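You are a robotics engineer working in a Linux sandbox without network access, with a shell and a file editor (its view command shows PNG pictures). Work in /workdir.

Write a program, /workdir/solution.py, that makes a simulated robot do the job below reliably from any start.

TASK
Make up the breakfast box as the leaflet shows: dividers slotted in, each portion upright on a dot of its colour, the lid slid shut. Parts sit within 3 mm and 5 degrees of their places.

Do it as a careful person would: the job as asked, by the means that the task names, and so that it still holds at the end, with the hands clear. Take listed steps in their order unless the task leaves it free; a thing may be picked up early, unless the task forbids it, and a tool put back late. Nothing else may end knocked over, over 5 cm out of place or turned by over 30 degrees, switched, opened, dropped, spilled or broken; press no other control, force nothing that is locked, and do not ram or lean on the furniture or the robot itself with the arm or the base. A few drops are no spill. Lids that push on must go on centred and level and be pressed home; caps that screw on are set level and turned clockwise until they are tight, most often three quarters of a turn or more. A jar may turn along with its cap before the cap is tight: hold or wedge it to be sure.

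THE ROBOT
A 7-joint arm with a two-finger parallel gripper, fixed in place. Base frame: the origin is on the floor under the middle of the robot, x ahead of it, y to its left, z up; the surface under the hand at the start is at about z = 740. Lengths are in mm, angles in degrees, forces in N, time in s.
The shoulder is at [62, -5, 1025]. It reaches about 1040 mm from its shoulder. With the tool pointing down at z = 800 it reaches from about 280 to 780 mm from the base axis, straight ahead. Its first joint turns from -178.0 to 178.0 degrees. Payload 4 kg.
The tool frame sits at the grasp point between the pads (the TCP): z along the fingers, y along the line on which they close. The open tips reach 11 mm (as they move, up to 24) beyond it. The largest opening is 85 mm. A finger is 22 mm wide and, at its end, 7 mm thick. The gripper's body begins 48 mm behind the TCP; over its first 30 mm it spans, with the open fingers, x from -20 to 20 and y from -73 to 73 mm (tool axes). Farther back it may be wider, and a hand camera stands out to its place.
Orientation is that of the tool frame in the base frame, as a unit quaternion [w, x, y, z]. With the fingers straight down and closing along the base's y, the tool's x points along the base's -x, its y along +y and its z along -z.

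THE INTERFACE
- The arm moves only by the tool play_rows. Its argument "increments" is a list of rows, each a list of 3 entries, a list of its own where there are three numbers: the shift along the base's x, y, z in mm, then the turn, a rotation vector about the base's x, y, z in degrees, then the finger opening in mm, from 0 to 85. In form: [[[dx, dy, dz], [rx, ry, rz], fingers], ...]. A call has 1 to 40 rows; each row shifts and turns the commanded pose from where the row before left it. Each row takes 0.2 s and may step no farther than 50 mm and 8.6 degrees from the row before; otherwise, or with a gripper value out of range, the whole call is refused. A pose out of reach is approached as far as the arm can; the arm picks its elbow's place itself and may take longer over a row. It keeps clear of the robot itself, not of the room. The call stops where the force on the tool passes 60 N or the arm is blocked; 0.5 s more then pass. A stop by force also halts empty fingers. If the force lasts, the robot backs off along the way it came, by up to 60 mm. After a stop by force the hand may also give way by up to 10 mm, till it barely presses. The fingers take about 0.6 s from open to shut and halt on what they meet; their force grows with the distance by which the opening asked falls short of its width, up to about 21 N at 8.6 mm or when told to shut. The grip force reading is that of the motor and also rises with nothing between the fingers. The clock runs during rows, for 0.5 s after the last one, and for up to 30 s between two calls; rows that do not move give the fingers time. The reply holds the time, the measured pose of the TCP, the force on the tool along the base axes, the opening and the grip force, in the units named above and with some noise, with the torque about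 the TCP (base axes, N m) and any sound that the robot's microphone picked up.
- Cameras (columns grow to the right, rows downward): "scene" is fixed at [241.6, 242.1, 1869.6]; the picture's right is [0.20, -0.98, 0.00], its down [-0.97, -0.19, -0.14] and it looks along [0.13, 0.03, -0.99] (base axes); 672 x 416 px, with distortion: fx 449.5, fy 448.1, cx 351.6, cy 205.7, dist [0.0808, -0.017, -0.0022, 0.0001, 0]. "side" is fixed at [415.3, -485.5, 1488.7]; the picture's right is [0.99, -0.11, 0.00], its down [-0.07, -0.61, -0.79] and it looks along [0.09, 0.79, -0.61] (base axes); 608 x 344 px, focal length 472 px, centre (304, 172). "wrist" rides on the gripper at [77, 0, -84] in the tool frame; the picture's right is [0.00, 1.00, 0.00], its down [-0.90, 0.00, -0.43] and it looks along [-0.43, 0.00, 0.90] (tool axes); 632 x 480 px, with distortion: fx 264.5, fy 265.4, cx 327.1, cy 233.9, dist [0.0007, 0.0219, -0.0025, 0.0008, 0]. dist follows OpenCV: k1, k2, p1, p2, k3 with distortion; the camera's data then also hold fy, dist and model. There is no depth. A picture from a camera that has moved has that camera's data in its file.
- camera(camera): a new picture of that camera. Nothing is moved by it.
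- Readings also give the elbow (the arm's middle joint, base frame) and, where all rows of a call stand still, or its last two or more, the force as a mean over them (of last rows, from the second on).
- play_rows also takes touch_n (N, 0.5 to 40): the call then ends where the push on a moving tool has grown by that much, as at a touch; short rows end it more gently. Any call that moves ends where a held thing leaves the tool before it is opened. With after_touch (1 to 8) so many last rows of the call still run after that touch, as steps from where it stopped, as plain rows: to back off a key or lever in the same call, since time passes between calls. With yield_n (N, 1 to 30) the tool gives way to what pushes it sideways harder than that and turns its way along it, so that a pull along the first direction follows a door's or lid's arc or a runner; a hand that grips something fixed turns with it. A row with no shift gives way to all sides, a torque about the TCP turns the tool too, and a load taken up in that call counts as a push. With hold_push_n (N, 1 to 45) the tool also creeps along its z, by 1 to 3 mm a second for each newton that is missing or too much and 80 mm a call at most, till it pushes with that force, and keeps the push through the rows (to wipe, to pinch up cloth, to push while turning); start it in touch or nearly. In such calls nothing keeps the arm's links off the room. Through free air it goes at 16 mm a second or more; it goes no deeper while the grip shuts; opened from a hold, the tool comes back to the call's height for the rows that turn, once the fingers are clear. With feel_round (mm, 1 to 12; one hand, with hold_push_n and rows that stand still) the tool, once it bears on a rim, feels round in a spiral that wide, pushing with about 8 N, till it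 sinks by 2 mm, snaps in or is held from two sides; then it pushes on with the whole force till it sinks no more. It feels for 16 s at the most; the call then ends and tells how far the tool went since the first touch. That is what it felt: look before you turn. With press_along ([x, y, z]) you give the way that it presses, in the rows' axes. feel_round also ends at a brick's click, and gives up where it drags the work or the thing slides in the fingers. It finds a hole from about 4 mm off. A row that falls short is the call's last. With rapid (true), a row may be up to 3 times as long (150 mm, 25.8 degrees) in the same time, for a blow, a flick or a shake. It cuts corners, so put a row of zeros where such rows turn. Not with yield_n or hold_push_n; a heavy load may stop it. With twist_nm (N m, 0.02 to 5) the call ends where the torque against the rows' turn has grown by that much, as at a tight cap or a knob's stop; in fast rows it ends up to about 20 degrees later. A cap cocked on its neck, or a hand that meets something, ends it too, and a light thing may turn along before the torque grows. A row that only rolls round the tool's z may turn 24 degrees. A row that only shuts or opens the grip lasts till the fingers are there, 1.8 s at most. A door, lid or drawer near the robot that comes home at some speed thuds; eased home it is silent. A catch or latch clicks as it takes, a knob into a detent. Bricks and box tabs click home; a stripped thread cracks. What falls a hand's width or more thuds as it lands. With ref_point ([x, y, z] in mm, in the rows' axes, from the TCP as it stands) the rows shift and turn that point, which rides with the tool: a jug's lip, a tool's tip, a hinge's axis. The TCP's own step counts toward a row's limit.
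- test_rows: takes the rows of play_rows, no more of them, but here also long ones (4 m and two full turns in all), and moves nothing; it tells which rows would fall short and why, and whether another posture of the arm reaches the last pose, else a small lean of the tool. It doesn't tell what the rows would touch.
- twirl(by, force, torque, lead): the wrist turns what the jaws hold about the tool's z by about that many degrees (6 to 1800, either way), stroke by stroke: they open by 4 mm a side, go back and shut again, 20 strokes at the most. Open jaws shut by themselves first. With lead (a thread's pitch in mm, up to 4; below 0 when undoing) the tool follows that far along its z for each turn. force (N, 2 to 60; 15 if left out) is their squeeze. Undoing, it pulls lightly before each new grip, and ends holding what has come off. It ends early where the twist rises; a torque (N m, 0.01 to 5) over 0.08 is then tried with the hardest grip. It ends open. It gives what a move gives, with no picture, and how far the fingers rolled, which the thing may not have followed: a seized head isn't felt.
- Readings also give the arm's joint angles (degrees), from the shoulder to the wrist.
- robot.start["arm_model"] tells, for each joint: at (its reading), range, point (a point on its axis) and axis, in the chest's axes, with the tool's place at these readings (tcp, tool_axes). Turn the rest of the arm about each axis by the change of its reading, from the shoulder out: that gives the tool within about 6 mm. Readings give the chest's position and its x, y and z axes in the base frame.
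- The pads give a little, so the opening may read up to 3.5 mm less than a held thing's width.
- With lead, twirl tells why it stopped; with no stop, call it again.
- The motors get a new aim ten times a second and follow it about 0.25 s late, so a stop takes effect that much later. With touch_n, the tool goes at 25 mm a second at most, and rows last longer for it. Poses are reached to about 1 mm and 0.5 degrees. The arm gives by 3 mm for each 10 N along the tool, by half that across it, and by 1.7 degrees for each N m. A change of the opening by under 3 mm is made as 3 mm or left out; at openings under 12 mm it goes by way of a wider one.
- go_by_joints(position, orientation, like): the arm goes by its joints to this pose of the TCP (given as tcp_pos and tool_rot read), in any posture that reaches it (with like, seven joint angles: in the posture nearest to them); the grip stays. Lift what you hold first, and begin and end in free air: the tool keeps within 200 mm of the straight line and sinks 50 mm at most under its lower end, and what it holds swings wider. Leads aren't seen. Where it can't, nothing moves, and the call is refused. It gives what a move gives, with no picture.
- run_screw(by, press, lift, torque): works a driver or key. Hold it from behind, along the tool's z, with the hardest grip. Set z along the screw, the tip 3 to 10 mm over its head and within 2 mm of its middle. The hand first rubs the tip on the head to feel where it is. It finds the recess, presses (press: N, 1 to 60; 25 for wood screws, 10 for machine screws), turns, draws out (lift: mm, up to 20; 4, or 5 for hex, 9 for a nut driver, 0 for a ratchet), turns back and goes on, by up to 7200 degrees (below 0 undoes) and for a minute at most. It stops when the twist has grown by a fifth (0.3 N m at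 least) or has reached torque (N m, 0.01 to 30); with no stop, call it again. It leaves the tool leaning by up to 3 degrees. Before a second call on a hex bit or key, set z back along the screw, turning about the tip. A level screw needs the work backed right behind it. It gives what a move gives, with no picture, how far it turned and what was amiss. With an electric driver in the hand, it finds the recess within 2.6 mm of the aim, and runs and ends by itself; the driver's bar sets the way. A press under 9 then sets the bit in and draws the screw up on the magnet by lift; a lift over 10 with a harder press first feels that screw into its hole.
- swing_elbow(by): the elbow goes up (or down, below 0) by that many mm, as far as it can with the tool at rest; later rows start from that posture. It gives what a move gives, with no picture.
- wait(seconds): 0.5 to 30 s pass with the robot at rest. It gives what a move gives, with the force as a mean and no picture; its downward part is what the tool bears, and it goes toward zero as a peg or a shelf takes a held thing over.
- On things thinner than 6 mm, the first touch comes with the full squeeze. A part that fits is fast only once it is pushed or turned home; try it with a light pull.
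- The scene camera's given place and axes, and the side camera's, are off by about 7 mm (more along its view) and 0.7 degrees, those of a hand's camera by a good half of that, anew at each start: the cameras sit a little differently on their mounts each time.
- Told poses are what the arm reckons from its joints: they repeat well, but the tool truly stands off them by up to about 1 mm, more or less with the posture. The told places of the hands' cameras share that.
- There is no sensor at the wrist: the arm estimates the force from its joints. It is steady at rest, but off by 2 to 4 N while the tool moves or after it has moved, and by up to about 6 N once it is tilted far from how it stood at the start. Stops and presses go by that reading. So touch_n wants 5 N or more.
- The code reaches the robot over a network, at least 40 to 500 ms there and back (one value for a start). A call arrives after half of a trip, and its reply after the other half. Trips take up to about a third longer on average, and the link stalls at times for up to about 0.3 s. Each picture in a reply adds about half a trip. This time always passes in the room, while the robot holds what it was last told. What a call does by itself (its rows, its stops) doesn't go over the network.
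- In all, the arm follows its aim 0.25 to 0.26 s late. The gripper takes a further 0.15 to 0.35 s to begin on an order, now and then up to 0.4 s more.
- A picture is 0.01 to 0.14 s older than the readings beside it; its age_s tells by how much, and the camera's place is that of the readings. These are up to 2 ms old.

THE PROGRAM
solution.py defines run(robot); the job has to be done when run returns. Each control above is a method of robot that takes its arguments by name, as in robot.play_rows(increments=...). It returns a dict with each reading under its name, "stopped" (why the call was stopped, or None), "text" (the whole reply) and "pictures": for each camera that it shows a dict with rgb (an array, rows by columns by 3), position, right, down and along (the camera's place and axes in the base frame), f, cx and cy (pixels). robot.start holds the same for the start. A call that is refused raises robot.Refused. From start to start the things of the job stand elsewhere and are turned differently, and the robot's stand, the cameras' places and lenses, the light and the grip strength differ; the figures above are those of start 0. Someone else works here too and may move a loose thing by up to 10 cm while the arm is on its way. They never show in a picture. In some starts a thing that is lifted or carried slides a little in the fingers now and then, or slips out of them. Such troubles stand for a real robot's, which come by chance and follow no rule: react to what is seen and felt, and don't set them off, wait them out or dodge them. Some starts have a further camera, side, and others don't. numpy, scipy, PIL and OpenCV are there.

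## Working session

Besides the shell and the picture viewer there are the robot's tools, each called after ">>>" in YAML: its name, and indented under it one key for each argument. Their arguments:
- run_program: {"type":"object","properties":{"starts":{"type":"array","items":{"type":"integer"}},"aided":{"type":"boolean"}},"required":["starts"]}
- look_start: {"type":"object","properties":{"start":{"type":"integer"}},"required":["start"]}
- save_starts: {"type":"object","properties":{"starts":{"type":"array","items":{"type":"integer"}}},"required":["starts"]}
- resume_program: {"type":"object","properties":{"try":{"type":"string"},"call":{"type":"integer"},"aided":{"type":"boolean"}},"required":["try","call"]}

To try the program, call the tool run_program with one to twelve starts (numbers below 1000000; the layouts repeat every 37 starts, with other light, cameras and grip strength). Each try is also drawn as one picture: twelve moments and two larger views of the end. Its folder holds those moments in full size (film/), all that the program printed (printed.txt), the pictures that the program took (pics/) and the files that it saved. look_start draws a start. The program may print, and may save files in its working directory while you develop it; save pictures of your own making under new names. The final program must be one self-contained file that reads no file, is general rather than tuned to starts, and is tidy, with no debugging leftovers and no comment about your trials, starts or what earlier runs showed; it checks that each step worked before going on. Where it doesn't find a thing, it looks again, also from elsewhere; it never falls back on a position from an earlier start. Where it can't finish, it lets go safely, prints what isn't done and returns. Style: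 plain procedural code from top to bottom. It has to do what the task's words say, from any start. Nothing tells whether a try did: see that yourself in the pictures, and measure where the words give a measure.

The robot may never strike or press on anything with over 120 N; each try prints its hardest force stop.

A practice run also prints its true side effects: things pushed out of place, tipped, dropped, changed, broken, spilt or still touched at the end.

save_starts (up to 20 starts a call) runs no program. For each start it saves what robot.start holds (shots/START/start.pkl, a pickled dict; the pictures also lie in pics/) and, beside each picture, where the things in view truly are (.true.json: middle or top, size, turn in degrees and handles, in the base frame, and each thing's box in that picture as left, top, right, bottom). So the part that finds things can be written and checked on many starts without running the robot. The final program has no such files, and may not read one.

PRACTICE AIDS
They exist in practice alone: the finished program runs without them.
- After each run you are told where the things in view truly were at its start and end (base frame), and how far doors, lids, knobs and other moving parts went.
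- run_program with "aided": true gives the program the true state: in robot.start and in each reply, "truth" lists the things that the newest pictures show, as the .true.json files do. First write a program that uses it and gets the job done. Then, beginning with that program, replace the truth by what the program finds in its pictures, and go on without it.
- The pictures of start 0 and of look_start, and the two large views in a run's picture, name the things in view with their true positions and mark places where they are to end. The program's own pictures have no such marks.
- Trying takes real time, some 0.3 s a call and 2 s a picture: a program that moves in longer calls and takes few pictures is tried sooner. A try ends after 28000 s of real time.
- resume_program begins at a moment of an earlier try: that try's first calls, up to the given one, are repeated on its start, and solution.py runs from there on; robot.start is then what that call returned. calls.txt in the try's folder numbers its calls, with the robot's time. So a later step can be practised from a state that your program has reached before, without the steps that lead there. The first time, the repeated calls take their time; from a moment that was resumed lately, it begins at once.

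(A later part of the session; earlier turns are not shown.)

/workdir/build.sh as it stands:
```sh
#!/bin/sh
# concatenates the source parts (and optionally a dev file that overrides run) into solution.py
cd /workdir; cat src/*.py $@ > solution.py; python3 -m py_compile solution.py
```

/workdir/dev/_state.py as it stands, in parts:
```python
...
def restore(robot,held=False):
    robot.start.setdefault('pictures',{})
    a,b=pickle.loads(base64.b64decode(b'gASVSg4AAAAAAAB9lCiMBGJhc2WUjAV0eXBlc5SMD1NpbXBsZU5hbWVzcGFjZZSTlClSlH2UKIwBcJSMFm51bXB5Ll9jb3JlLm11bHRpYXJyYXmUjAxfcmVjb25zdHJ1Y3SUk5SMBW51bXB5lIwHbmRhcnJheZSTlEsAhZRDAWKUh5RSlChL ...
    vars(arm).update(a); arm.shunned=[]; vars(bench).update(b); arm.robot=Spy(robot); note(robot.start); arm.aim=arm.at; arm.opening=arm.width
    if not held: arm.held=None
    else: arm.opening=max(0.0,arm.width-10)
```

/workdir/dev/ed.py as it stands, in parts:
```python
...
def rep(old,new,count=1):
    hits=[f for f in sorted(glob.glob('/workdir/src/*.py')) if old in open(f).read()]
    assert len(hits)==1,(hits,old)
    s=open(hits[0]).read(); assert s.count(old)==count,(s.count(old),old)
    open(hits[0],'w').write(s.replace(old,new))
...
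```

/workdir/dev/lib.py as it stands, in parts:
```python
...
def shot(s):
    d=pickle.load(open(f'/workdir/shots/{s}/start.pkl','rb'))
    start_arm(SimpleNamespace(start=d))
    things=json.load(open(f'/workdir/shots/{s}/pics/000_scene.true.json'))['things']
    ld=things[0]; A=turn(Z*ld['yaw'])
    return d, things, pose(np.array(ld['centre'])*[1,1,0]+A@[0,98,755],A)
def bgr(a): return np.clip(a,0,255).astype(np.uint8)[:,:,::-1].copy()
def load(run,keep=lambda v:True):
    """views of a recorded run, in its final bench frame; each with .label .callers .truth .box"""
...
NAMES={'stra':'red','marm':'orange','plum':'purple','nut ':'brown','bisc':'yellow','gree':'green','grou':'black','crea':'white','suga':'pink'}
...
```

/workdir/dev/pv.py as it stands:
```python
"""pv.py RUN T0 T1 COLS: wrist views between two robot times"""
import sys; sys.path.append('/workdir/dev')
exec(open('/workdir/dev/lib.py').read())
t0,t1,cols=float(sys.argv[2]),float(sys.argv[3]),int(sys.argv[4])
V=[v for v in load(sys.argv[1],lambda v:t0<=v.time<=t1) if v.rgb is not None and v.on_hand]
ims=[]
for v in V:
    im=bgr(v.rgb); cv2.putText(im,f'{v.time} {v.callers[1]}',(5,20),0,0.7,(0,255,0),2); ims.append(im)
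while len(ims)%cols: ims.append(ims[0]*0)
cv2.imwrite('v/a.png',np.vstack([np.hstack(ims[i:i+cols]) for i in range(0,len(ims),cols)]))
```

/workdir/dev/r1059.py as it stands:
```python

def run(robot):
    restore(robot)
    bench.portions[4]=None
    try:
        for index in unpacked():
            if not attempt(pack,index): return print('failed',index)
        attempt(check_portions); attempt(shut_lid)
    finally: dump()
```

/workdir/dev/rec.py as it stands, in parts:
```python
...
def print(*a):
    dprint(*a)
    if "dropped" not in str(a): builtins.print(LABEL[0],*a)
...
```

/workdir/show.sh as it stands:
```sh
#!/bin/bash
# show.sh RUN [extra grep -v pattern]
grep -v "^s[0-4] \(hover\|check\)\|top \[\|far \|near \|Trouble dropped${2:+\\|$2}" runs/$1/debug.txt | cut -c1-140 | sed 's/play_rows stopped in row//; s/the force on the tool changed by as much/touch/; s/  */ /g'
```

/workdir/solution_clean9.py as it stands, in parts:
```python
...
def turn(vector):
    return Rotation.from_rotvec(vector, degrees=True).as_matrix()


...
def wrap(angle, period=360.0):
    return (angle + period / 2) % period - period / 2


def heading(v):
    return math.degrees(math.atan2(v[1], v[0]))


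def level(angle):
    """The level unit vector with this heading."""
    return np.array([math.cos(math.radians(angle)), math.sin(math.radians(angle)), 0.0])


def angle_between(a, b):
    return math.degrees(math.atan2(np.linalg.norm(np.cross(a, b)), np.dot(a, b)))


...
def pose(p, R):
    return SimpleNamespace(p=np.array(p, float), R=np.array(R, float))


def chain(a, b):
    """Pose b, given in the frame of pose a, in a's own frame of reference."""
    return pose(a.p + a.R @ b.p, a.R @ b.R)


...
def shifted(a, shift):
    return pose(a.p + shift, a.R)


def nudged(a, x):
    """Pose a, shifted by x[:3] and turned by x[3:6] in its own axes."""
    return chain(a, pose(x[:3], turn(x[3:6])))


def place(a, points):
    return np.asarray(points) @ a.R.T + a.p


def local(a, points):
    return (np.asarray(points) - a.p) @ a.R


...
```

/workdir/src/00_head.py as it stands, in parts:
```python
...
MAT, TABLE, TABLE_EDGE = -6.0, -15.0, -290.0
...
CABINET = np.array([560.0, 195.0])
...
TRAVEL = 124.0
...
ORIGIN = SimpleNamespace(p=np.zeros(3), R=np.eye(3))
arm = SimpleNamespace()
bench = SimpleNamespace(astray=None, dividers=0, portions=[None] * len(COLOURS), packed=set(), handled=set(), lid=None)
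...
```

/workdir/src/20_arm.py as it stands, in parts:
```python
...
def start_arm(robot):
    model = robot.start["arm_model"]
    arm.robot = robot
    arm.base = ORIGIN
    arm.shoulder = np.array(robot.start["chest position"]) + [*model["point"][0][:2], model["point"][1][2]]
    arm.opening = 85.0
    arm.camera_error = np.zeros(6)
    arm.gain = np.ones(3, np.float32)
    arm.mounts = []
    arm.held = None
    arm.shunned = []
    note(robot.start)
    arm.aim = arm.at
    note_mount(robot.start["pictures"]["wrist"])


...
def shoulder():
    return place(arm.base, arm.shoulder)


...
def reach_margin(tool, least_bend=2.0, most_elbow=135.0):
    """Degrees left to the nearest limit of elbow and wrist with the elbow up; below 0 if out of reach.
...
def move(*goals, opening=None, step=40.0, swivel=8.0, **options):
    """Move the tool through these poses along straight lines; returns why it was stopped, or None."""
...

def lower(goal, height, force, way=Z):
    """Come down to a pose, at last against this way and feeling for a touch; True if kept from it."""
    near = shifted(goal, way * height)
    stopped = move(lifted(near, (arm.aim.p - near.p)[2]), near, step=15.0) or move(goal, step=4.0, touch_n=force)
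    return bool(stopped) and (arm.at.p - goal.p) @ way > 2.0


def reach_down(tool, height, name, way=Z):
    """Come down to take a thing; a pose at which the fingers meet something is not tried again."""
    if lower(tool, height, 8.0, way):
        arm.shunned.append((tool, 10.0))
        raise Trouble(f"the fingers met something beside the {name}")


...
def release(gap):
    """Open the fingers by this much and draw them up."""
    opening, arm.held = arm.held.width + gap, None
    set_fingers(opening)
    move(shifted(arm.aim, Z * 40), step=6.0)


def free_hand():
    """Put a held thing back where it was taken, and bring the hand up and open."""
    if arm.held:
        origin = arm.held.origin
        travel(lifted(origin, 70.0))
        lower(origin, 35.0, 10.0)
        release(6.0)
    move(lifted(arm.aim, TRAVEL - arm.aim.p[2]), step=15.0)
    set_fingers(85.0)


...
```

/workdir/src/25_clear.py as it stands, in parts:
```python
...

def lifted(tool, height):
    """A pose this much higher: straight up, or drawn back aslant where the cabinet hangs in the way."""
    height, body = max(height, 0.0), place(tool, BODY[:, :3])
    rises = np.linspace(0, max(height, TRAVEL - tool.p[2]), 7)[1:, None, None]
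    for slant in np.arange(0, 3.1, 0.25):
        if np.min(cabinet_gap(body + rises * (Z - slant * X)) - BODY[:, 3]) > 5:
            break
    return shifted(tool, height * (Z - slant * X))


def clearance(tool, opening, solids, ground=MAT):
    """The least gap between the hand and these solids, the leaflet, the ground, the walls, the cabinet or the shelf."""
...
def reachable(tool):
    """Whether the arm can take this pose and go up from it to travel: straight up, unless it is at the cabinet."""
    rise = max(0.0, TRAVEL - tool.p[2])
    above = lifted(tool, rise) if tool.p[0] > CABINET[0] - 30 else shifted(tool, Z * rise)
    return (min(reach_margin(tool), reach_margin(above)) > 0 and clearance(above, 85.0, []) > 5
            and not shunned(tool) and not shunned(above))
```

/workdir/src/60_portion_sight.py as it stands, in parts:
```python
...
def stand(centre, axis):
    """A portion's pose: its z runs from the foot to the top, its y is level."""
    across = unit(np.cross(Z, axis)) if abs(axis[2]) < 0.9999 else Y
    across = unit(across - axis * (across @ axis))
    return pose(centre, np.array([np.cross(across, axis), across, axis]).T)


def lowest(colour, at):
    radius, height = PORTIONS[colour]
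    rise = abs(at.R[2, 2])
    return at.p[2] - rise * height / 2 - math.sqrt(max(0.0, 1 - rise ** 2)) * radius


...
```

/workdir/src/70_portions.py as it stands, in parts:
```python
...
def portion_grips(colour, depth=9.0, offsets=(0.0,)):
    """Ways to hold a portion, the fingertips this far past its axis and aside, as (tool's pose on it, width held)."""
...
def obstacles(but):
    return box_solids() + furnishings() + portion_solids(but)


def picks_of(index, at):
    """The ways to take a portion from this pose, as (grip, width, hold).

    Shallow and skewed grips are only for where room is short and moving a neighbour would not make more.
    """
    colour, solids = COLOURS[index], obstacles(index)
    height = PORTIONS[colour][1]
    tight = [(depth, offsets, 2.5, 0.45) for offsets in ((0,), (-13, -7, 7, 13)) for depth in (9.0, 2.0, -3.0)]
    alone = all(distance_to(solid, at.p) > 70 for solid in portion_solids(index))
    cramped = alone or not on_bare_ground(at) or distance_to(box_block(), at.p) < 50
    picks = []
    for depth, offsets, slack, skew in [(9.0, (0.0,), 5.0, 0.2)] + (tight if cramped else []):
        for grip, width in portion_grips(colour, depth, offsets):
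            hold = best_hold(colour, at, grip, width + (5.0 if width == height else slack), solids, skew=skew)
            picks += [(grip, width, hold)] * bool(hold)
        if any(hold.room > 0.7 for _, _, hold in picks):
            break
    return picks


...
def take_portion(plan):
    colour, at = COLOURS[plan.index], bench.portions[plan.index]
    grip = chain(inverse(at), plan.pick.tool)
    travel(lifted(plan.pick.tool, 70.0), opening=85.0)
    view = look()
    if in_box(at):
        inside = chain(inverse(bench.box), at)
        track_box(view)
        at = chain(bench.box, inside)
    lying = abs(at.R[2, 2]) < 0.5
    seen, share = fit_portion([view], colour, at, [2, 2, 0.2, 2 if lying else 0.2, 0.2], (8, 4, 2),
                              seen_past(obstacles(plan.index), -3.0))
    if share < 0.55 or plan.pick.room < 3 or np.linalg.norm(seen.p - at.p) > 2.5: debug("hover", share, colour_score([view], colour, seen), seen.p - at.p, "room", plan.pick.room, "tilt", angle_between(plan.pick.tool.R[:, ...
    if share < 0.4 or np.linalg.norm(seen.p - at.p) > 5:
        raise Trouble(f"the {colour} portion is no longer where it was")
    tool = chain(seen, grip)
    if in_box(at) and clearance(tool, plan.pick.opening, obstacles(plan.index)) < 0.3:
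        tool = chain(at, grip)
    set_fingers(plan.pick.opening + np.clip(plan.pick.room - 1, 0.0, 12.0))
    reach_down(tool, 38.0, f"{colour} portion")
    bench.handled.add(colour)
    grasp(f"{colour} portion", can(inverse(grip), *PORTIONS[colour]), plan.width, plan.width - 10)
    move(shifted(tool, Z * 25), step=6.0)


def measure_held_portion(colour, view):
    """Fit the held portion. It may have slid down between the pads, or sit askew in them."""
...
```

```bash
cd /workdir && ./show.sh 069_start1059 | head -12; cat dev/t107.py; cat dev/lib.py; python3 dev/pv.py 069_start1059 660 720 3; ls v | tail -3
```

```text
p4 roll [-8. 0.6 -0. ]
Trouble: there is no way to take the yellow portion
p4 roll [-8. 0.6 -0. ]
Trouble: there is no way to take the yellow portion
p4 roll [-8. 0.6 -0. ]
Trouble: there is no way to take the yellow portion
p4 roll [-8. 0.6 -0. ]
Trouble: there is no way to take the yellow portion
p4 roll [-8. 0.6 -0. ]
Trouble: there is no way to take the yellow portion
p4 roll [-8. 0.6 -0. ]
Trouble: there is no way to take the yellow portion
import sys,time
exec(open('/workdir/dev/lib.py').read())
def debug(*a): pass
mode=sys.argv[1]
if 't' in mode: on_bare_ground=lambda at: False
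if 'k' in mode:
    def clearance(tool, opening, solids, ground=MAT):
        spheres = hand_spheres(opening)
        points, radii = place(tool, spheres[:, :3]), spheres[:, 3]
        x, y, z = points.T
        off=np.maximum(np.abs(np.abs(y+130)-133)-35,0)
        gaps = [z - np.where(radii > 0, MAT + 20, ground), np.hypot(np.maximum(590.0 - x, 0), np.maximum(195.0 - z, 0)),
            np.linalg.norm([np.maximum(560.0 - x, 0), np.maximum(215.0 - z, 0),off],axis=0)]
        gaps += [distance_to(solid, points) for solid in solids + [bench.leaflet]]
        return float(np.min(np.min(gaps, axis=0) - radii))
if 'a' in mode:
    def reachable(tool):
        above = shifted(tool, Z * max(0.0, TRAVEL - tool.p[2]))
        if clearance(above,85.,[])<5: above=shifted(above,-100*X)
        return min(reach_margin(tool), reach_margin(above)) > 0 and clearance(above, 85.0, []) > 5
rng=np.random.default_rng(0); res={}
for r in ('067_start1059','067_start1050','067_start1056','067_start1061','066_start1042'):
    load(r,lambda v:False); bench.box=ORIGIN; bench.packed=set(); bench.lid=None; bench.racks=[]; arm.shunned=[]
    obstacles=lambda i:[]
    for x in (555,575,595,615):
        for k in range(6):
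            y=rng.uniform(-250,60); at=stand([x,y,TABLE+22],Z) if k==0 else stand([x,y,TABLE+18.5],level(k*36+rng.uniform(0,36)))
            bench.portions=[None]*10; bench.portions[6]=at
            res.setdefault(x,[]).append(bool(picks_of(6,at)))
print(mode,{x:sum(v) for x,v in res.items()},'of 30')
import glob, sys, pickle, json, os
sys.path.append('/workdir'); from mont import mont
for f in sorted(glob.glob('/workdir/src/*.py')): exec(compile(open(f).read(), f, 'exec'))
np.set_printoptions(precision=2, suppress=True, linewidth=170)
def shot(s):
    d=pickle.load(open(f'/workdir/shots/{s}/start.pkl','rb'))
    start_arm(SimpleNamespace(start=d))
    things=json.load(open(f'/workdir/shots/{s}/pics/000_scene.true.json'))['things']
    ld=things[0]; A=turn(Z*ld['yaw'])
    return d, things, pose(np.array(ld['centre'])*[1,1,0]+A@[0,98,755],A)
def bgr(a): return np.clip(a,0,255).astype(np.uint8)[:,:,::-1].copy()
def load(run,keep=lambda v:True):
    """views of a recorded run, in its final bench frame; each with .label .callers .truth .box"""
    folder=glob.glob(f'/workdir/runs/{run}*')[0]; d=pickle.load(open(folder+'/views.pkl','rb'))
    files=sorted((f for f in glob.glob(folder+'/pics/*.png') if not os.path.basename(f).startswith('000_')),key=lambda f:int(os.path.basename(f).split('_')[0]))
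    arm.shunned=[]; vars(arm).update(d["arm"]); vars(bench).update(d['bench'])
    out=[]
    for l in d['views']:
        v=SimpleNamespace(maps=None,**l); 
        if 'rgb' in l: v.rgb=cv2.imdecode(np.frombuffer(l['rgb'],np.uint8),1).astype(np.float32)
        else:
            v.file=f"{folder}/pics/000_{l['n']}.png" if isinstance(l['n'],str) else files[l['n']]
            v.rgb=cv2.imread(v.file)[:,:,::-1].astype(np.float32) if keep(v) else None
        out.append(aimed(v,arm.camera_error))
    return out
def true_pose(t): return chain(arm.base,pose(t['centre'],turn(Z*t['yaw'])))
def draw(im,view,pts,col=(0,255,0),sc=1):
    for u,w in project(view,pts).reshape(-1,2):
        if abs(u)<2000 and abs(w)<2000: cv2.circle(im,(int(((u+.5)*sc-.5)*16),int(((w+.5)*sc-.5)*16)),10,col,-1,cv2.LINE_AA,4)
    return im
RUNS=('009_start17','009_start6')+tuple('010_start'+r for r in ('31','23','15','34','33','7','19','26'))
NAMES={'stra':'red','marm':'orange','plum':'purple','nut ':'brown','bisc':'yellow','gree':'green','grou':'black','crea':'white','suga':'pink'}
def true_portions(truth):
    out=[]
    for t in truth:
        if t['name'][:4] in NAMES:
            P=true_pose(t); a=Z
            if t['tilt']>60: a=P.R[:,1]*np.sign(P.R[0,1])
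            elif t['tilt']>5: a=turn(Y*t['tilt'])@Z
            out.append((NAMES[t['name'][:4]],P.p,a,t['size'][0]/2,t['size'][2],t['tilt']))
    return out
def white_gain(V):
    b=bench.box; bench.box=pose(np.zeros(3),np.eye(3)); balance_colours([v for v in V if v.label[:3]=='cal']); bench.box=b; return arm.gain
def debug(*a,**k): print(*[round(float(x),2) if isinstance(x,(float,np.floating)) else x for x in a])
def debug_truth(i): pass
def debug_held(*a): pass
def debug_lag(*a): pass
def debug_astray(*a): pass
a.png
b.png
```

```bash
cd /workdir && cat dev/pv.py; cat > dev/t108.py <<'E'
exec(open('/workdir/dev/lib.py').read())
V=load('069_start1059',lambda v:False)
v=[v for v in V if v.portions[4]][0]
bench.portions=v.portions; bench.box=v.box; bench.packed=v.packed
at=v.portions[4]; print(at.p,at.R[:,2],shoulder())
sol=obstacles(4)
res=[]
for grip,width in portion_grips('yellow'):
    for spin in range(0,360,15):
        tool=chain(nudged(at,[0,0,0,0,0,spin]),grip)
        tilt=angle_between(tool.R[:,2],-Z)
        if tilt<62 and abs(tool.R[2,1])<0.45:
            above=lifted(tool,TRAVEL-tool.p[2])
            res.append((round(clearance(tool,width+5,sol,-16),1),round(reach_margin(tool),1),round(reach_margin(above),1),round(clearance(above,85.,[]),1),width,round(tilt),tool.R[:,2].round(2),tool.R[:,0].round(2)))
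for r in sorted(res,key=lambda r:-min(r[:4]))[:15]: print(r)
E
python3 dev/t108.py
```

```text
"""pv.py RUN T0 T1 COLS: wrist views between two robot times"""
import sys; sys.path.append('/workdir/dev')
exec(open('/workdir/dev/lib.py').read())
t0,t1,cols=float(sys.argv[2]),float(sys.argv[3]),int(sys.argv[4])
V=[v for v in load(sys.argv[1],lambda v:t0<=v.time<=t1) if v.rgb is not None and v.on_hand]
ims=[]
for v in V:
    im=bgr(v.rgb); cv2.putText(im,f'{v.time} {v.callers[1]}',(5,20),0,0.7,(0,255,0),2); ims.append(im)
while len(ims)%cols: ims.append(ims[0]*0)
cv2.imwrite('v/a.png',np.vstack([np.hstack(ims[i:i+cols]) for i in range(0,len(ims),cols)]))
[591.24 -67.75   3.5 ] [-0.82  0.57 -0.  ] [  52.64 -640.12  269.82]
(0.9, 8.4, 29.9, 103.8, 37.0, 25, array([ 0.42,  0.01, -0.91]), array([ 0.72, -0.61,  0.33]))
(0.3, 6.9, 28.5, 103.3, 37.0, 29, array([ 0.48, -0.05, -0.88]), array([ 0.68, -0.61,  0.41]))
(0.3, 6.9, 14.9, 2.5, 37.0, 29, array([ 0.48, -0.05, -0.88]), array([-0.68,  0.61, -0.41]))
(0.9, 8.4, 16.1, 0.0, 37.0, 25, array([ 0.42,  0.01, -0.91]), array([-0.72,  0.61, -0.33]))
(-0.2, 4.4, 25.9, 88.8, 37.0, 33, array([ 0.54, -0.1 , -0.84]), array([ 0.64, -0.6 ,  0.48]))
(-0.2, 4.4, 6.9, 0.0, 37.0, 33, array([ 0.54, -0.1 , -0.84]), array([-0.64,  0.6 , -0.48]))
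(-0.6, 0.8, 19.7, 66.9, 37.0, 38, array([ 0.59, -0.15, -0.79]), array([ 0.59, -0.59,  0.55]))
(-0.6, 0.8, 4.4, 0.0, 37.0, 38, array([ 0.59, -0.15, -0.79]), array([-0.59,  0.59, -0.55]))
(-0.9, -4.6, 12.4, 45.0, 37.0, 42, array([ 0.64, -0.2 , -0.74]), array([ 0.54, -0.57,  0.62]))
(-4.9, -4.6, 0.9, 0.0, 37.0, 42, array([ 0.64, -0.2 , -0.74]), array([-0.54,  0.57, -0.62]))
(-10.3, 8.9, 35.2, 104.4, 37.0, 21, array([ 0.36,  0.06, -0.93]), array([ 0.76, -0.6 ,  0.25]))
(-10.3, 8.9, 31.4, 72.4, 37.0, 21, array([ 0.36,  0.06, -0.93]), array([-0.76,  0.6 , -0.25]))
(-1.1, -13.3, 3.1, 23.8, 37.0, 47, array([ 0.69, -0.25, -0.68]), array([ 0.48, -0.55,  0.68]))
(-15.7, -13.3, -3.9, 1.2, 37.0, 47, array([ 0.69, -0.25, -0.68]), array([-0.48,  0.55, -0.68]))
(-20.5, -9.6, -14.4, 14.2, 46.0, 45, array([ 0.4 ,  0.58, -0.71]), array([-0.4 , -0.58, -0.71]))
```

View /workdir/v/a.png

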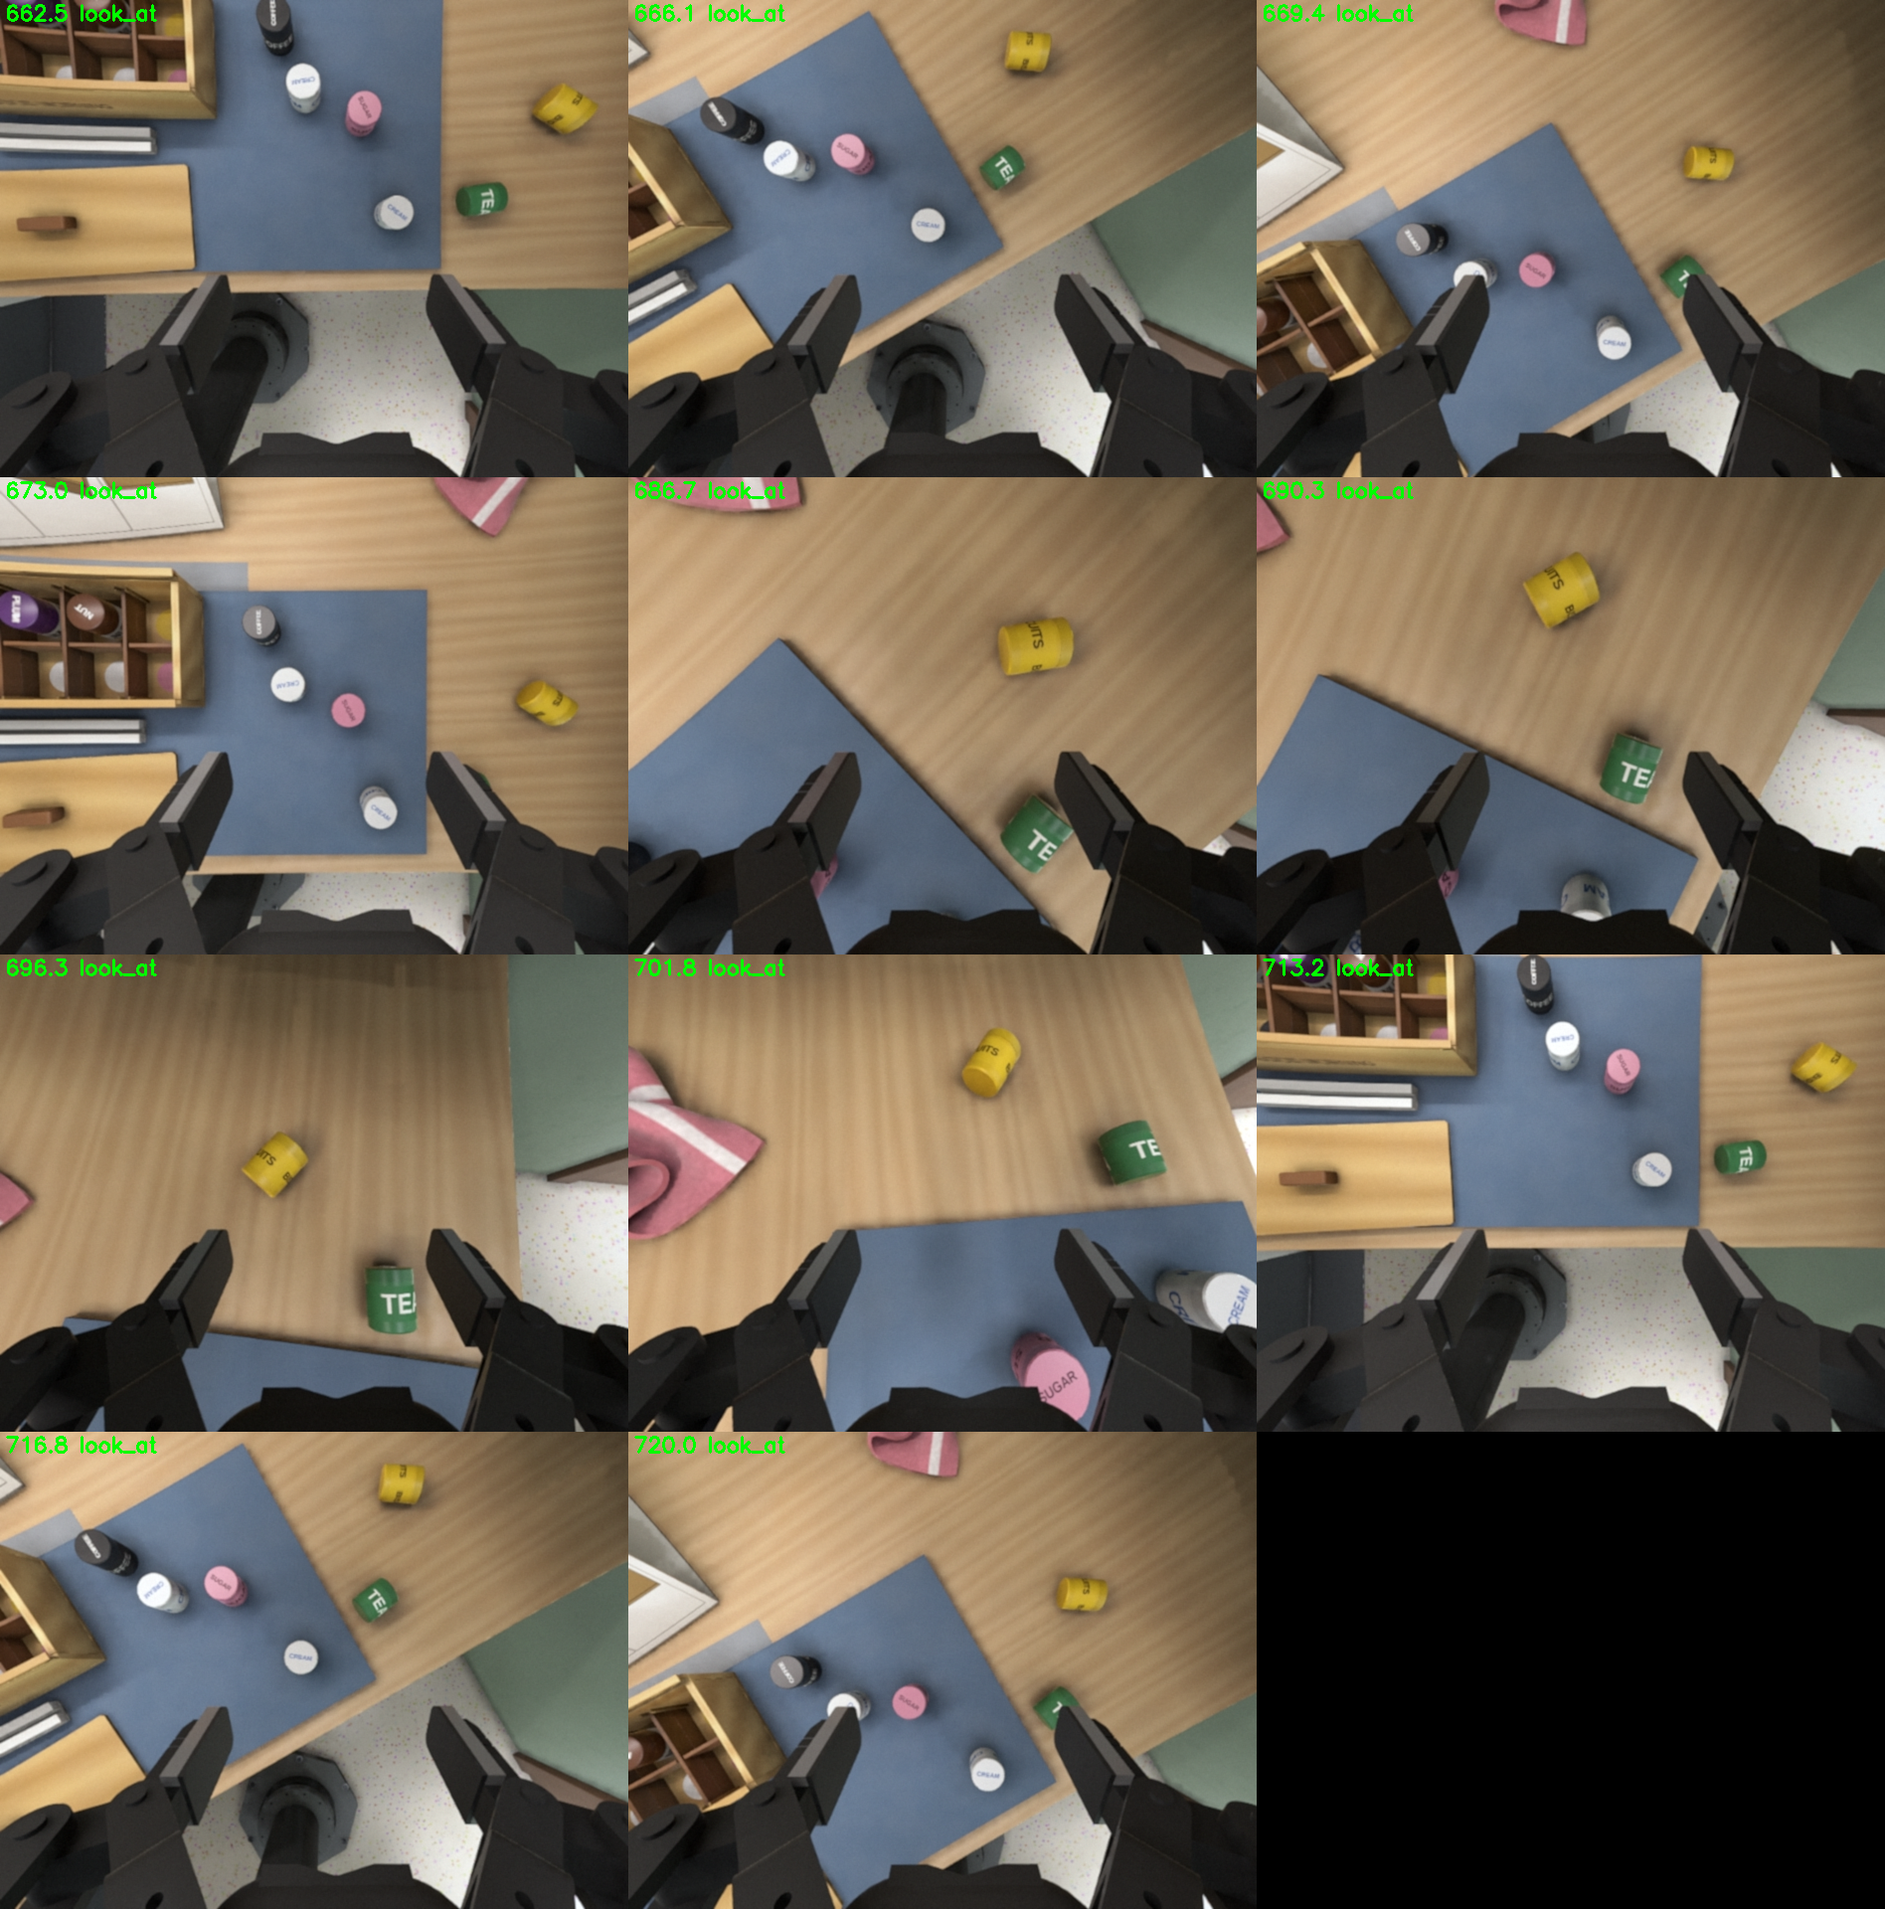

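```bash
cd /workdir && ls shots | tr '\n' ' '; grep -n "clearance(\|reachable(" src/*.py | cut -c1-170; cat > dev/t109.py <<'E'
exec(open('/workdir/dev/lib.py').read())
ims=[]
for s in sorted(map(int,os.listdir('shots')))[:40]:
    d,things,B=shot(s)
    if 'long' not in things[0]['name']: continue
    if abs(wrap(heading(B.R[:,0])+45))>90: 
        A=turn(Z*-45); B=pose(np.array(things[0]['centre'])*[1,1,0]+A@[0,98,755],A)
    p=d['pictures']['scene']; im=bgr(p['rgb'])
    K=np.array([[p['f'],0,p['cx']],[0,p.get('fy',p['f']),p['cy']],[0,0,1.]])
    R=np.array([p['right'],p['down'],p['along']])
    def pr(P):
        c=(place(B,P)-p['position'])@R.T
        return cv2.projectPoints(c.reshape(-1,1,3),np.zeros(3),np.zeros(3),K,np.array(p.get('dist',[0]*5),float))[0].reshape(-1,2)
    for y in (3,-263):
        for u,w in pr([(565,y,z) for z in range(215,700,40)]): cv2.circle(im,(int(u),int(w)),1,(0,255,0),-1)
    for u,w in pr([(600,y,200) for y in range(-400,300,20)]): cv2.circle(im,(int(u),int(w)),1,(0,0,255),-1)
    cv2.putText(im,str(s),(350,20),0,0.7,(0,255,0),2)
    ims.append(im[:300,330:])
ims=ims[:20]
cv2.imwrite('v/a.png',np.vstack([np.hstack(ims[i:i+5]) for i in range(0,len(ims),5)]))
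E
python3 dev/t109.py
```

```text
0 1 10 1001 1002 1003 1004 1005 1006 1007 1008 1009 1010 1034 11 12 13 14 15 16 17 18 19 2 20 21 22 23 24 25 26 27 28 29 3 30 31 32 33 34 35 36 4 5 6 7 8 9 src/25_clear.py:56:def clearance(tool, opening, solids, ground=MAT):
src/25_clear.py:73:def reachable(tool):
src/25_clear.py:77:    return (min(reach_margin(tool), reach_margin(above)) > 0 and clearance(above, 85.0, []) > 5
src/30_cam.py:285:        if (tool.p[2] > 100 and reach_margin(tool, 20.0, 127.0) > 2 and clearance(tool, 85.0, []) > 15
src/50_dividers.py:99:                if not reachable(tool):
src/50_dividers.py:101:                if (all(clearance(shifted(tool, rolled.R[:, 2] * back), width, solids, ground) > 2.5
src/50_dividers.py:103:                        and any(reachable(put) and clearance(put, 12.0, box_walls()) > 2.5 for put in puts)):
src/50_dividers.py:127:    if not reachable(put) or clearance(put, 12.0, box_walls()) < 2.5:
src/55_fallen.py:69:        if reachable(tool) and all(clearance(shifted(tool, Z * up), HIGH + 8, solids, TABLE - 5) > room
src/55_fallen.py:98:            if reachable(put) and clearance(shifted(put, Z * 5), HIGH + 8, solids) > 0:
src/55_fallen.py:154:            if reachable(tool) and all(clearance(shifted(tool, Z * up), 0.0, moving + fixed, TABLE - 5) > 1.5
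src/55_fallen.py:159:            tools = [tool for tool in tools if reachable(shifted(tool, shift))
src/55_fallen.py:160:                     and clearance(shifted(tool, shift + Z * 2), 0.0, fixed, TABLE - 5) > 1.5]
src/55_fallen.py:201:                    and clearance(tool, 0.0, [plate(at, index)], TABLE - 5) > 2
src/70_portions.py:31:        if tilt < 62 and abs(tool.R[2, 1]) < skew and reachable(tool):
src/70_portions.py:32:            room = min(clearance(shifted(tool, Z * up), opening - less, solids, min(MAT, lowest(colour, at)) - 1)
src/70_portions.py:126:    return next((tool for tool in tools if reachable(tool)), None)
src/70_portions.py:164:                    ways.append((min(clearance(fork, opening, solids), 1.5) - cost, across, fork, turned, goal))
src/70_portions.py:169:    debug("fork", _, across, clearance(fork, opening, solids), angle_between(fork.R[:, 2], -Z), arm.reading["time"])
src/70_portions.py:198:    if in_box(at) and clearance(tool, plan.pick.opening, obstacles(plan.index)) < 0.3:
src/80_lid.py:104:        margins = [min(reach_margin(tool), clearance(tool, width + 17, box_walls(), TABLE) + 5) for tool in tools]
```

View /workdir/v/a.png

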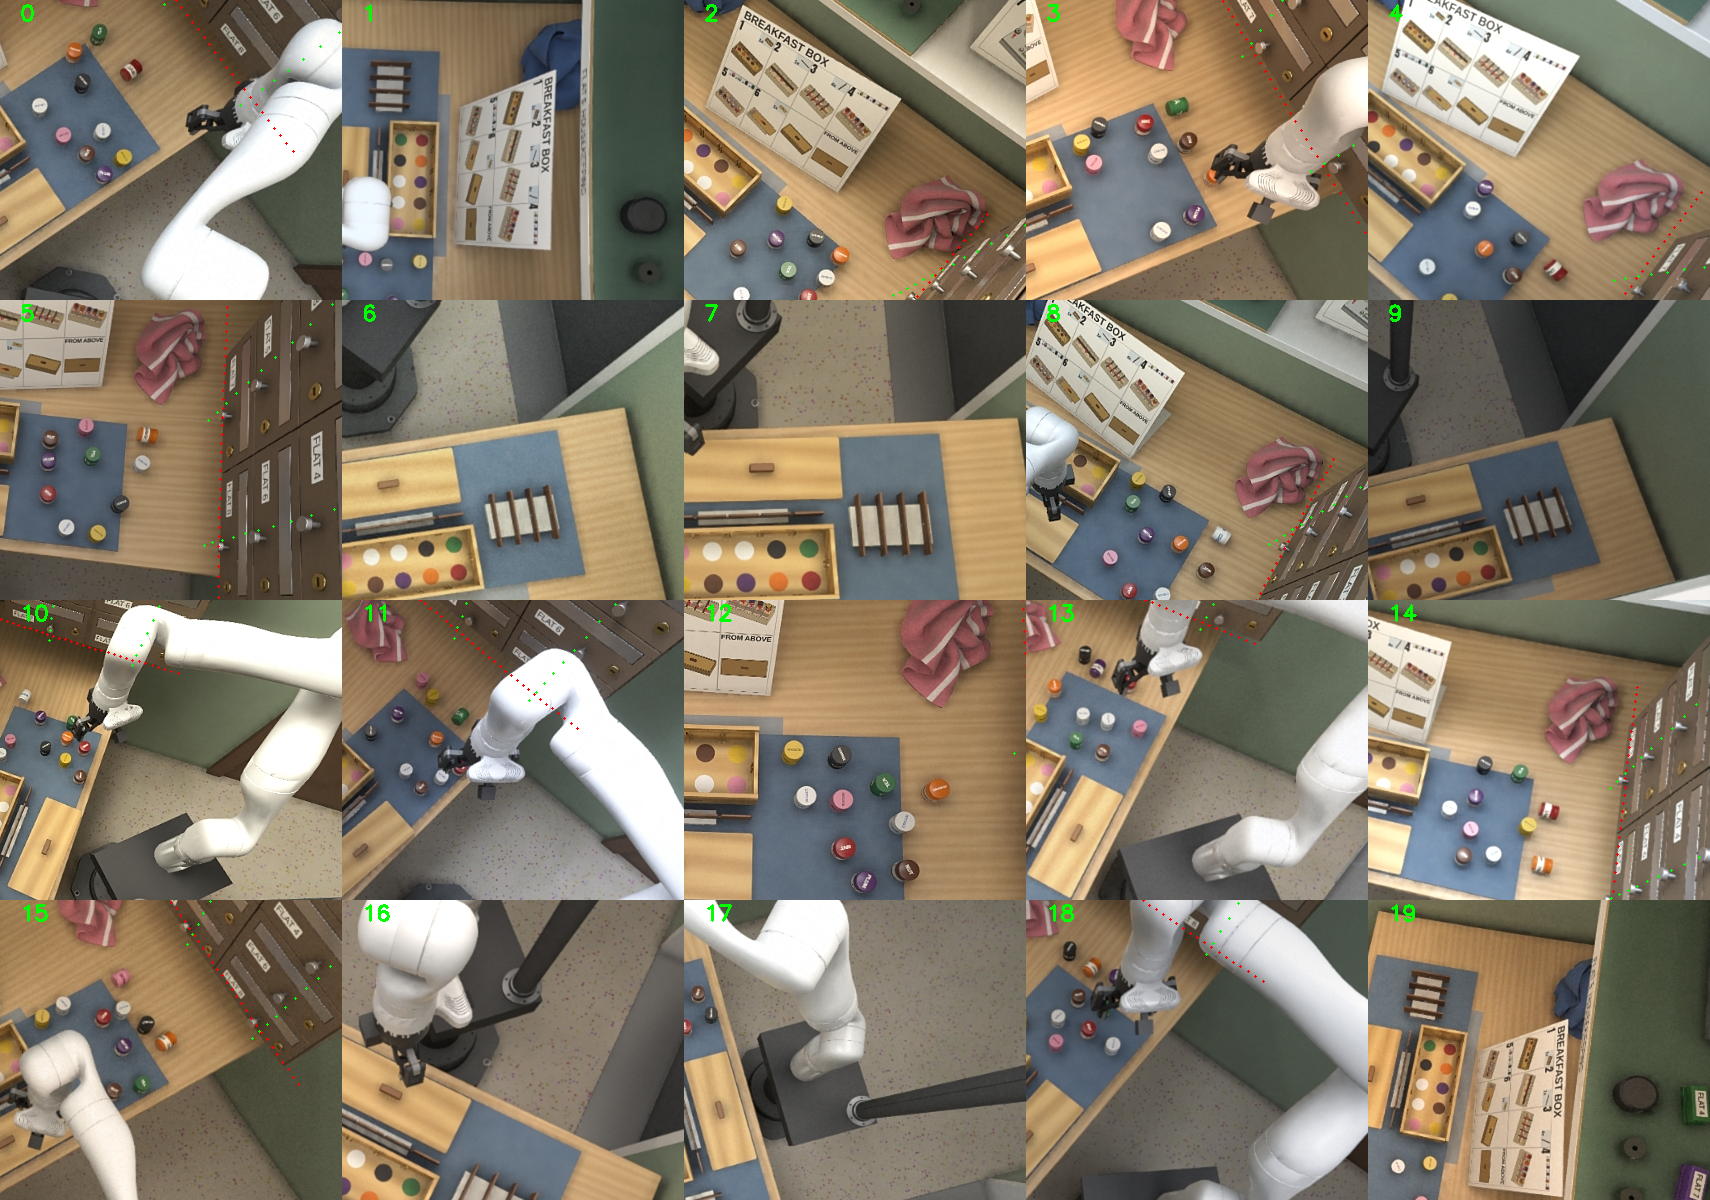

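```bash
cd /workdir && cat > dev/t110.py <<'E'
import sys,time
exec(open('/workdir/dev/lib.py').read())
def debug(*a): pass
mode=sys.argv[1]
def way_in(tool): return -tool.R[:,2] if tool.p[0]>CABINET[0]-30 and 'z' in mode else Z
if 'c' in mode: CABINET=np.array([565.,198.])
def best_hold(colour, at, grip, opening, solids, least=0.3, skew=0.2):
    holds = []
    if 's' in mode and skew>0.3: skew=0.6
    for spin in range(0, 360, 15 if 'f' not in mode else 5):
        tool = chain(nudged(at, [0, 0, 0, 0, 0, spin]), grip)
        tilt = angle_between(tool.R[:, 2], -Z)
        if tilt < 62 and abs(tool.R[2, 1]) < skew and reachable(tool):
            room = min(clearance(shifted(tool, way_in(tool) * up), opening - less, solids, min(MAT, lowest(colour, at)) - 1)
                       for up, less in ((0.0, 0), (14.0, 0), (32.0, 0), (1.0, 10)))
            merit = min(room, 6.0) + 0.08 * min(reach_margin(tool), 15.0) - 0.02 * tilt
            holds += [SimpleNamespace(tool=tool, opening=opening, room=room, merit=merit)] * (room > least)
    return max(holds, key=lambda hold: hold.merit, default=None)
rng=np.random.default_rng(0); res={}
for r in ('067_start1059','067_start1050','067_start1056','067_start1061','066_start1042'):
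    load(r,lambda v:False); bench.box=ORIGIN; bench.packed=set(); bench.lid=None; bench.racks=[]; arm.shunned=[]
    obstacles=lambda i:[]
    for x in (555,575,595,615):
        for k in range(6):
            y=rng.uniform(-250,60); at=stand([x,y,TABLE+22],Z) if k==0 else stand([x,y,TABLE+18.5],level(k*36+rng.uniform(0,36)))
            bench.portions=[None]*10; bench.portions[6]=at
            res.setdefault(x,[]).append(bool(picks_of(6,at)))
print(mode,{x:sum(v) for x,v in res.items()},'of 30')
E
nproc; for m in - z zs zsf; do python3 dev/t110.py $m & done; wait
python3 - <<'E'
exec(open('/workdir/dev/lib.py').read())
xs=[]
for s in range(37):
    d,things,B=shot(s)
    A=turn(Z*-45); B=pose(np.array(things[0]['centre'])*[1,1,0]+A@[0,98,755],A)
    xs+=[local(B,t['centre'])[0] for t in things if t['name'][:4] in NAMES]
xs=np.array(xs); print(len(xs),np.sort(xs)[-30:].round())
rng=np.random.default_rng(0); x2=(xs[:,None]+rng.uniform(50,100,(len(xs),1000))*np.cos(rng.uniform(0,6.283,(len(xs),1000))))
print([(t,(x2>t).mean().round(4)) for t in (545,565,585,605)])
E
```

```text
2
zs {555: 30, 575: 28, 595: 26, 615: 29} of 30
z {555: 29, 575: 27, 595: 26, 615: 25} of 30
- {555: 29, 575: 26, 595: 19, 615: 17} of 30
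zsf {555: 30, 575: 29, 595: 29, 615: 30} of 30
370 [497. 497. 498. 499. 499. 499. 499. 499. 500. 500. 500. 500. 501. 501. 502. 503. 503. 503. 504. 504. 506. 507. 510. 511. 512. 513. 515. 517. 517. 529.]
[(545, np.float64(0.0478)), (565, np.float64(0.0224)), (585, np.float64(0.0059)), (605, np.float64(0.0006))]
```

```bash
cd /workdir && cat dev/ed.py && python3 - <<'E'
exec(open('dev/ed.py').read())
rep('''def lower(goal, height, force, way=Z):
    """Come down to a pose, at last against this way and feeling for a touch; True if kept from it."""
''','''def lower(goal, height, force, way=Z):
    """Come down to a pose, at last against this way and feeling for a touch; True if kept from it."""
''')
rep('''    move(shifted(arm.aim, Z * 40), step=6.0)

''','''    move(shifted(arm.aim, way_out(arm.aim) * 40), step=6.0)

''')
rep('lower(origin, 35.0, 10.0)','lower(origin, 35.0, 10.0, way_out(origin))')
rep('''def lifted(tool, height):''','''def at_cabinet(at):
    return at.p[0] > CABINET[0] - 30


def way_out(tool):
    """The way by which the fingers leave a thing, and come to it: straight up, or backward at the cabinet."""
    return -tool.R[:, 2] if at_cabinet(tool) else Z


def lifted(tool, height):''')
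rep('if tool.p[0] > CABINET[0] - 30 else shifted','if at_cabinet(tool) else shifted')
rep('''    holds = []
    for spin in range(0, 360, 15):''','''    holds, ground = [], min(MAT, lowest(colour, at)) - 1
    for spin in range(0, 360, 15):''')
rep('clearance(shifted(tool, Z * up), opening - less, solids, min(MAT, lowest(colour, at)) - 1)','clearance(shifted(tool, way_out(tool) * up), opening - less, solids, ground)')
rep('''    tight = [(depth, offsets, 2.5, 0.45) for offsets in ((0,), (-13, -7, 7, 13)) for depth in (9.0, 2.0, -3.0)]''','''    tight = [(depth, offsets, 2.5, 0.6 if at_cabinet(at) else 0.45)
             for offsets in ((0,), (-13, -7, 7, 13)) for depth in (9.0, 2.0, -3.0)]''')
rep('''    reach_down(tool, 38.0, f"{colour} portion")
    bench.handled''','''    reach_down(tool, 38.0, f"{colour} portion", way_out(plan.pick.tool))
    bench.handled''')
rep('''    move(shifted(tool, Z * 25), step=6.0)


def measure_held_portion''','''    move(shifted(tool, way_out(plan.pick.tool) * 25), step=6.0)


def measure_held_portion''')
E
diff -r src_bak10 src | grep -c '^[<>]'; ./build.sh dev/rec.py dev/_state.py dev/r1059.py
```

```text
import glob
def rep(old,new,count=1):
    hits=[f for f in sorted(glob.glob('/workdir/src/*.py')) if old in open(f).read()]
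    assert len(hits)==1,(hits,old)
    s=open(hits[0]).read(); assert s.count(old)==count,(s.count(old),old)
    open(hits[0],'w').write(s.replace(old,new))
def fn(name,new):
    for f in sorted(glob.glob('/workdir/src/*.py')):
        s=open(f).read()
        if f'\ndef {name}(' in s:
            i=s.index(f'\ndef {name}(')+1; j=s.find('\n\n\n',i); j=len(s.rstrip()) if j<0 else j
            open(f,'w').write(s[:i]+new.strip()+s[j:]); return
    assert 0,name
69
```

>>> resume_program:
  try: "067_start1059"
  call: 361

```text
start 1059: the program ran to its end; ended at 1510 s after 477 calls; force stops 0; side effects: none; picture: runs/070_start1059/film.png
truly, at the start (base frame, mm): long divider middle [406.0, 420.0, 770.0], turned -45.0 degrees; short divider middle [175.0, 688.0, 770.0], turned 45.0 degrees; short divider middle [204.0, 658.0, 770.0], turned 45.0 degrees; short divider middle [234.0, 629.0, 770.0], turned 45.0 degrees; short divider middle [264.0, 599.0, 770.0], turned 45.0 degrees; strawberry jam jar middle [585.0, 159.0, 772.0], turned -71.0 degrees; marmalade jar middle [745.0, 230.0, 772.0], turned 45.0 degrees; plum jam jar middle [513.0, 182.0, 772.0], turned -5.0 degrees; nut spread jar middle [726.0, 69.0, 763.0], turned -159.0 degrees; biscuit roll middle [793.0, 107.0, 758.0], turned -138.0 degrees; green tea tin middle [701.0, 16.0, 759.0], turned -128.0 degrees; ground coffee tin middle [667.0, 333.0, 771.0], turned 47.0 degrees; creamer tub middle [610.0, 84.0, 769.0], turned -83.0 degrees; creamer tub middle [640.0, 262.0, 769.0], turned 144.0 degrees; sugar drum middle [668.0, 192.0, 769.0], turned -109.0 degrees; sliding lid middle [313.0, 369.0, 760.0], turned 138.0 degrees
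truly, at the end (base frame, mm): long divider middle [474.0, 489.0, 772.0], turned -45.0 degrees; short divider middle [542.0, 421.0, 772.0], turned 45.0 degrees; short divider middle [497.0, 467.0, 772.0], turned 45.0 degrees; short divider middle [452.0, 512.0, 772.0], turned 45.0 degrees; short divider middle [407.0, 558.0, 772.0], turned 45.0 degrees; strawberry jam jar middle [407.0, 603.0, 778.0], turned -101.0 degrees; marmalade jar middle [452.0, 557.0, 778.0], turned 149.0 degrees; plum jam jar middle [497.0, 511.0, 778.0], turned -140.0 degrees; nut spread jar middle [543.0, 465.0, 778.0], turned 96.0 degrees; biscuit roll middle [587.0, 421.0, 778.0], turned 42.0 degrees; green tea tin middle [362.0, 558.0, 777.0], turned -40.0 degrees; ground coffee tin middle [407.0, 513.0, 777.0], turned -121.0 degrees; creamer tub middle [497.0, 421.0, 775.0], turned 52.0 degrees; creamer tub middle [453.0, 467.0, 775.0], turned -171.0 degrees; sugar drum middle [542.0, 376.0, 775.0], turned -64.0 degrees; sliding lid middle [478.0, 487.0, 818.0], turned 135.0 degrees
```

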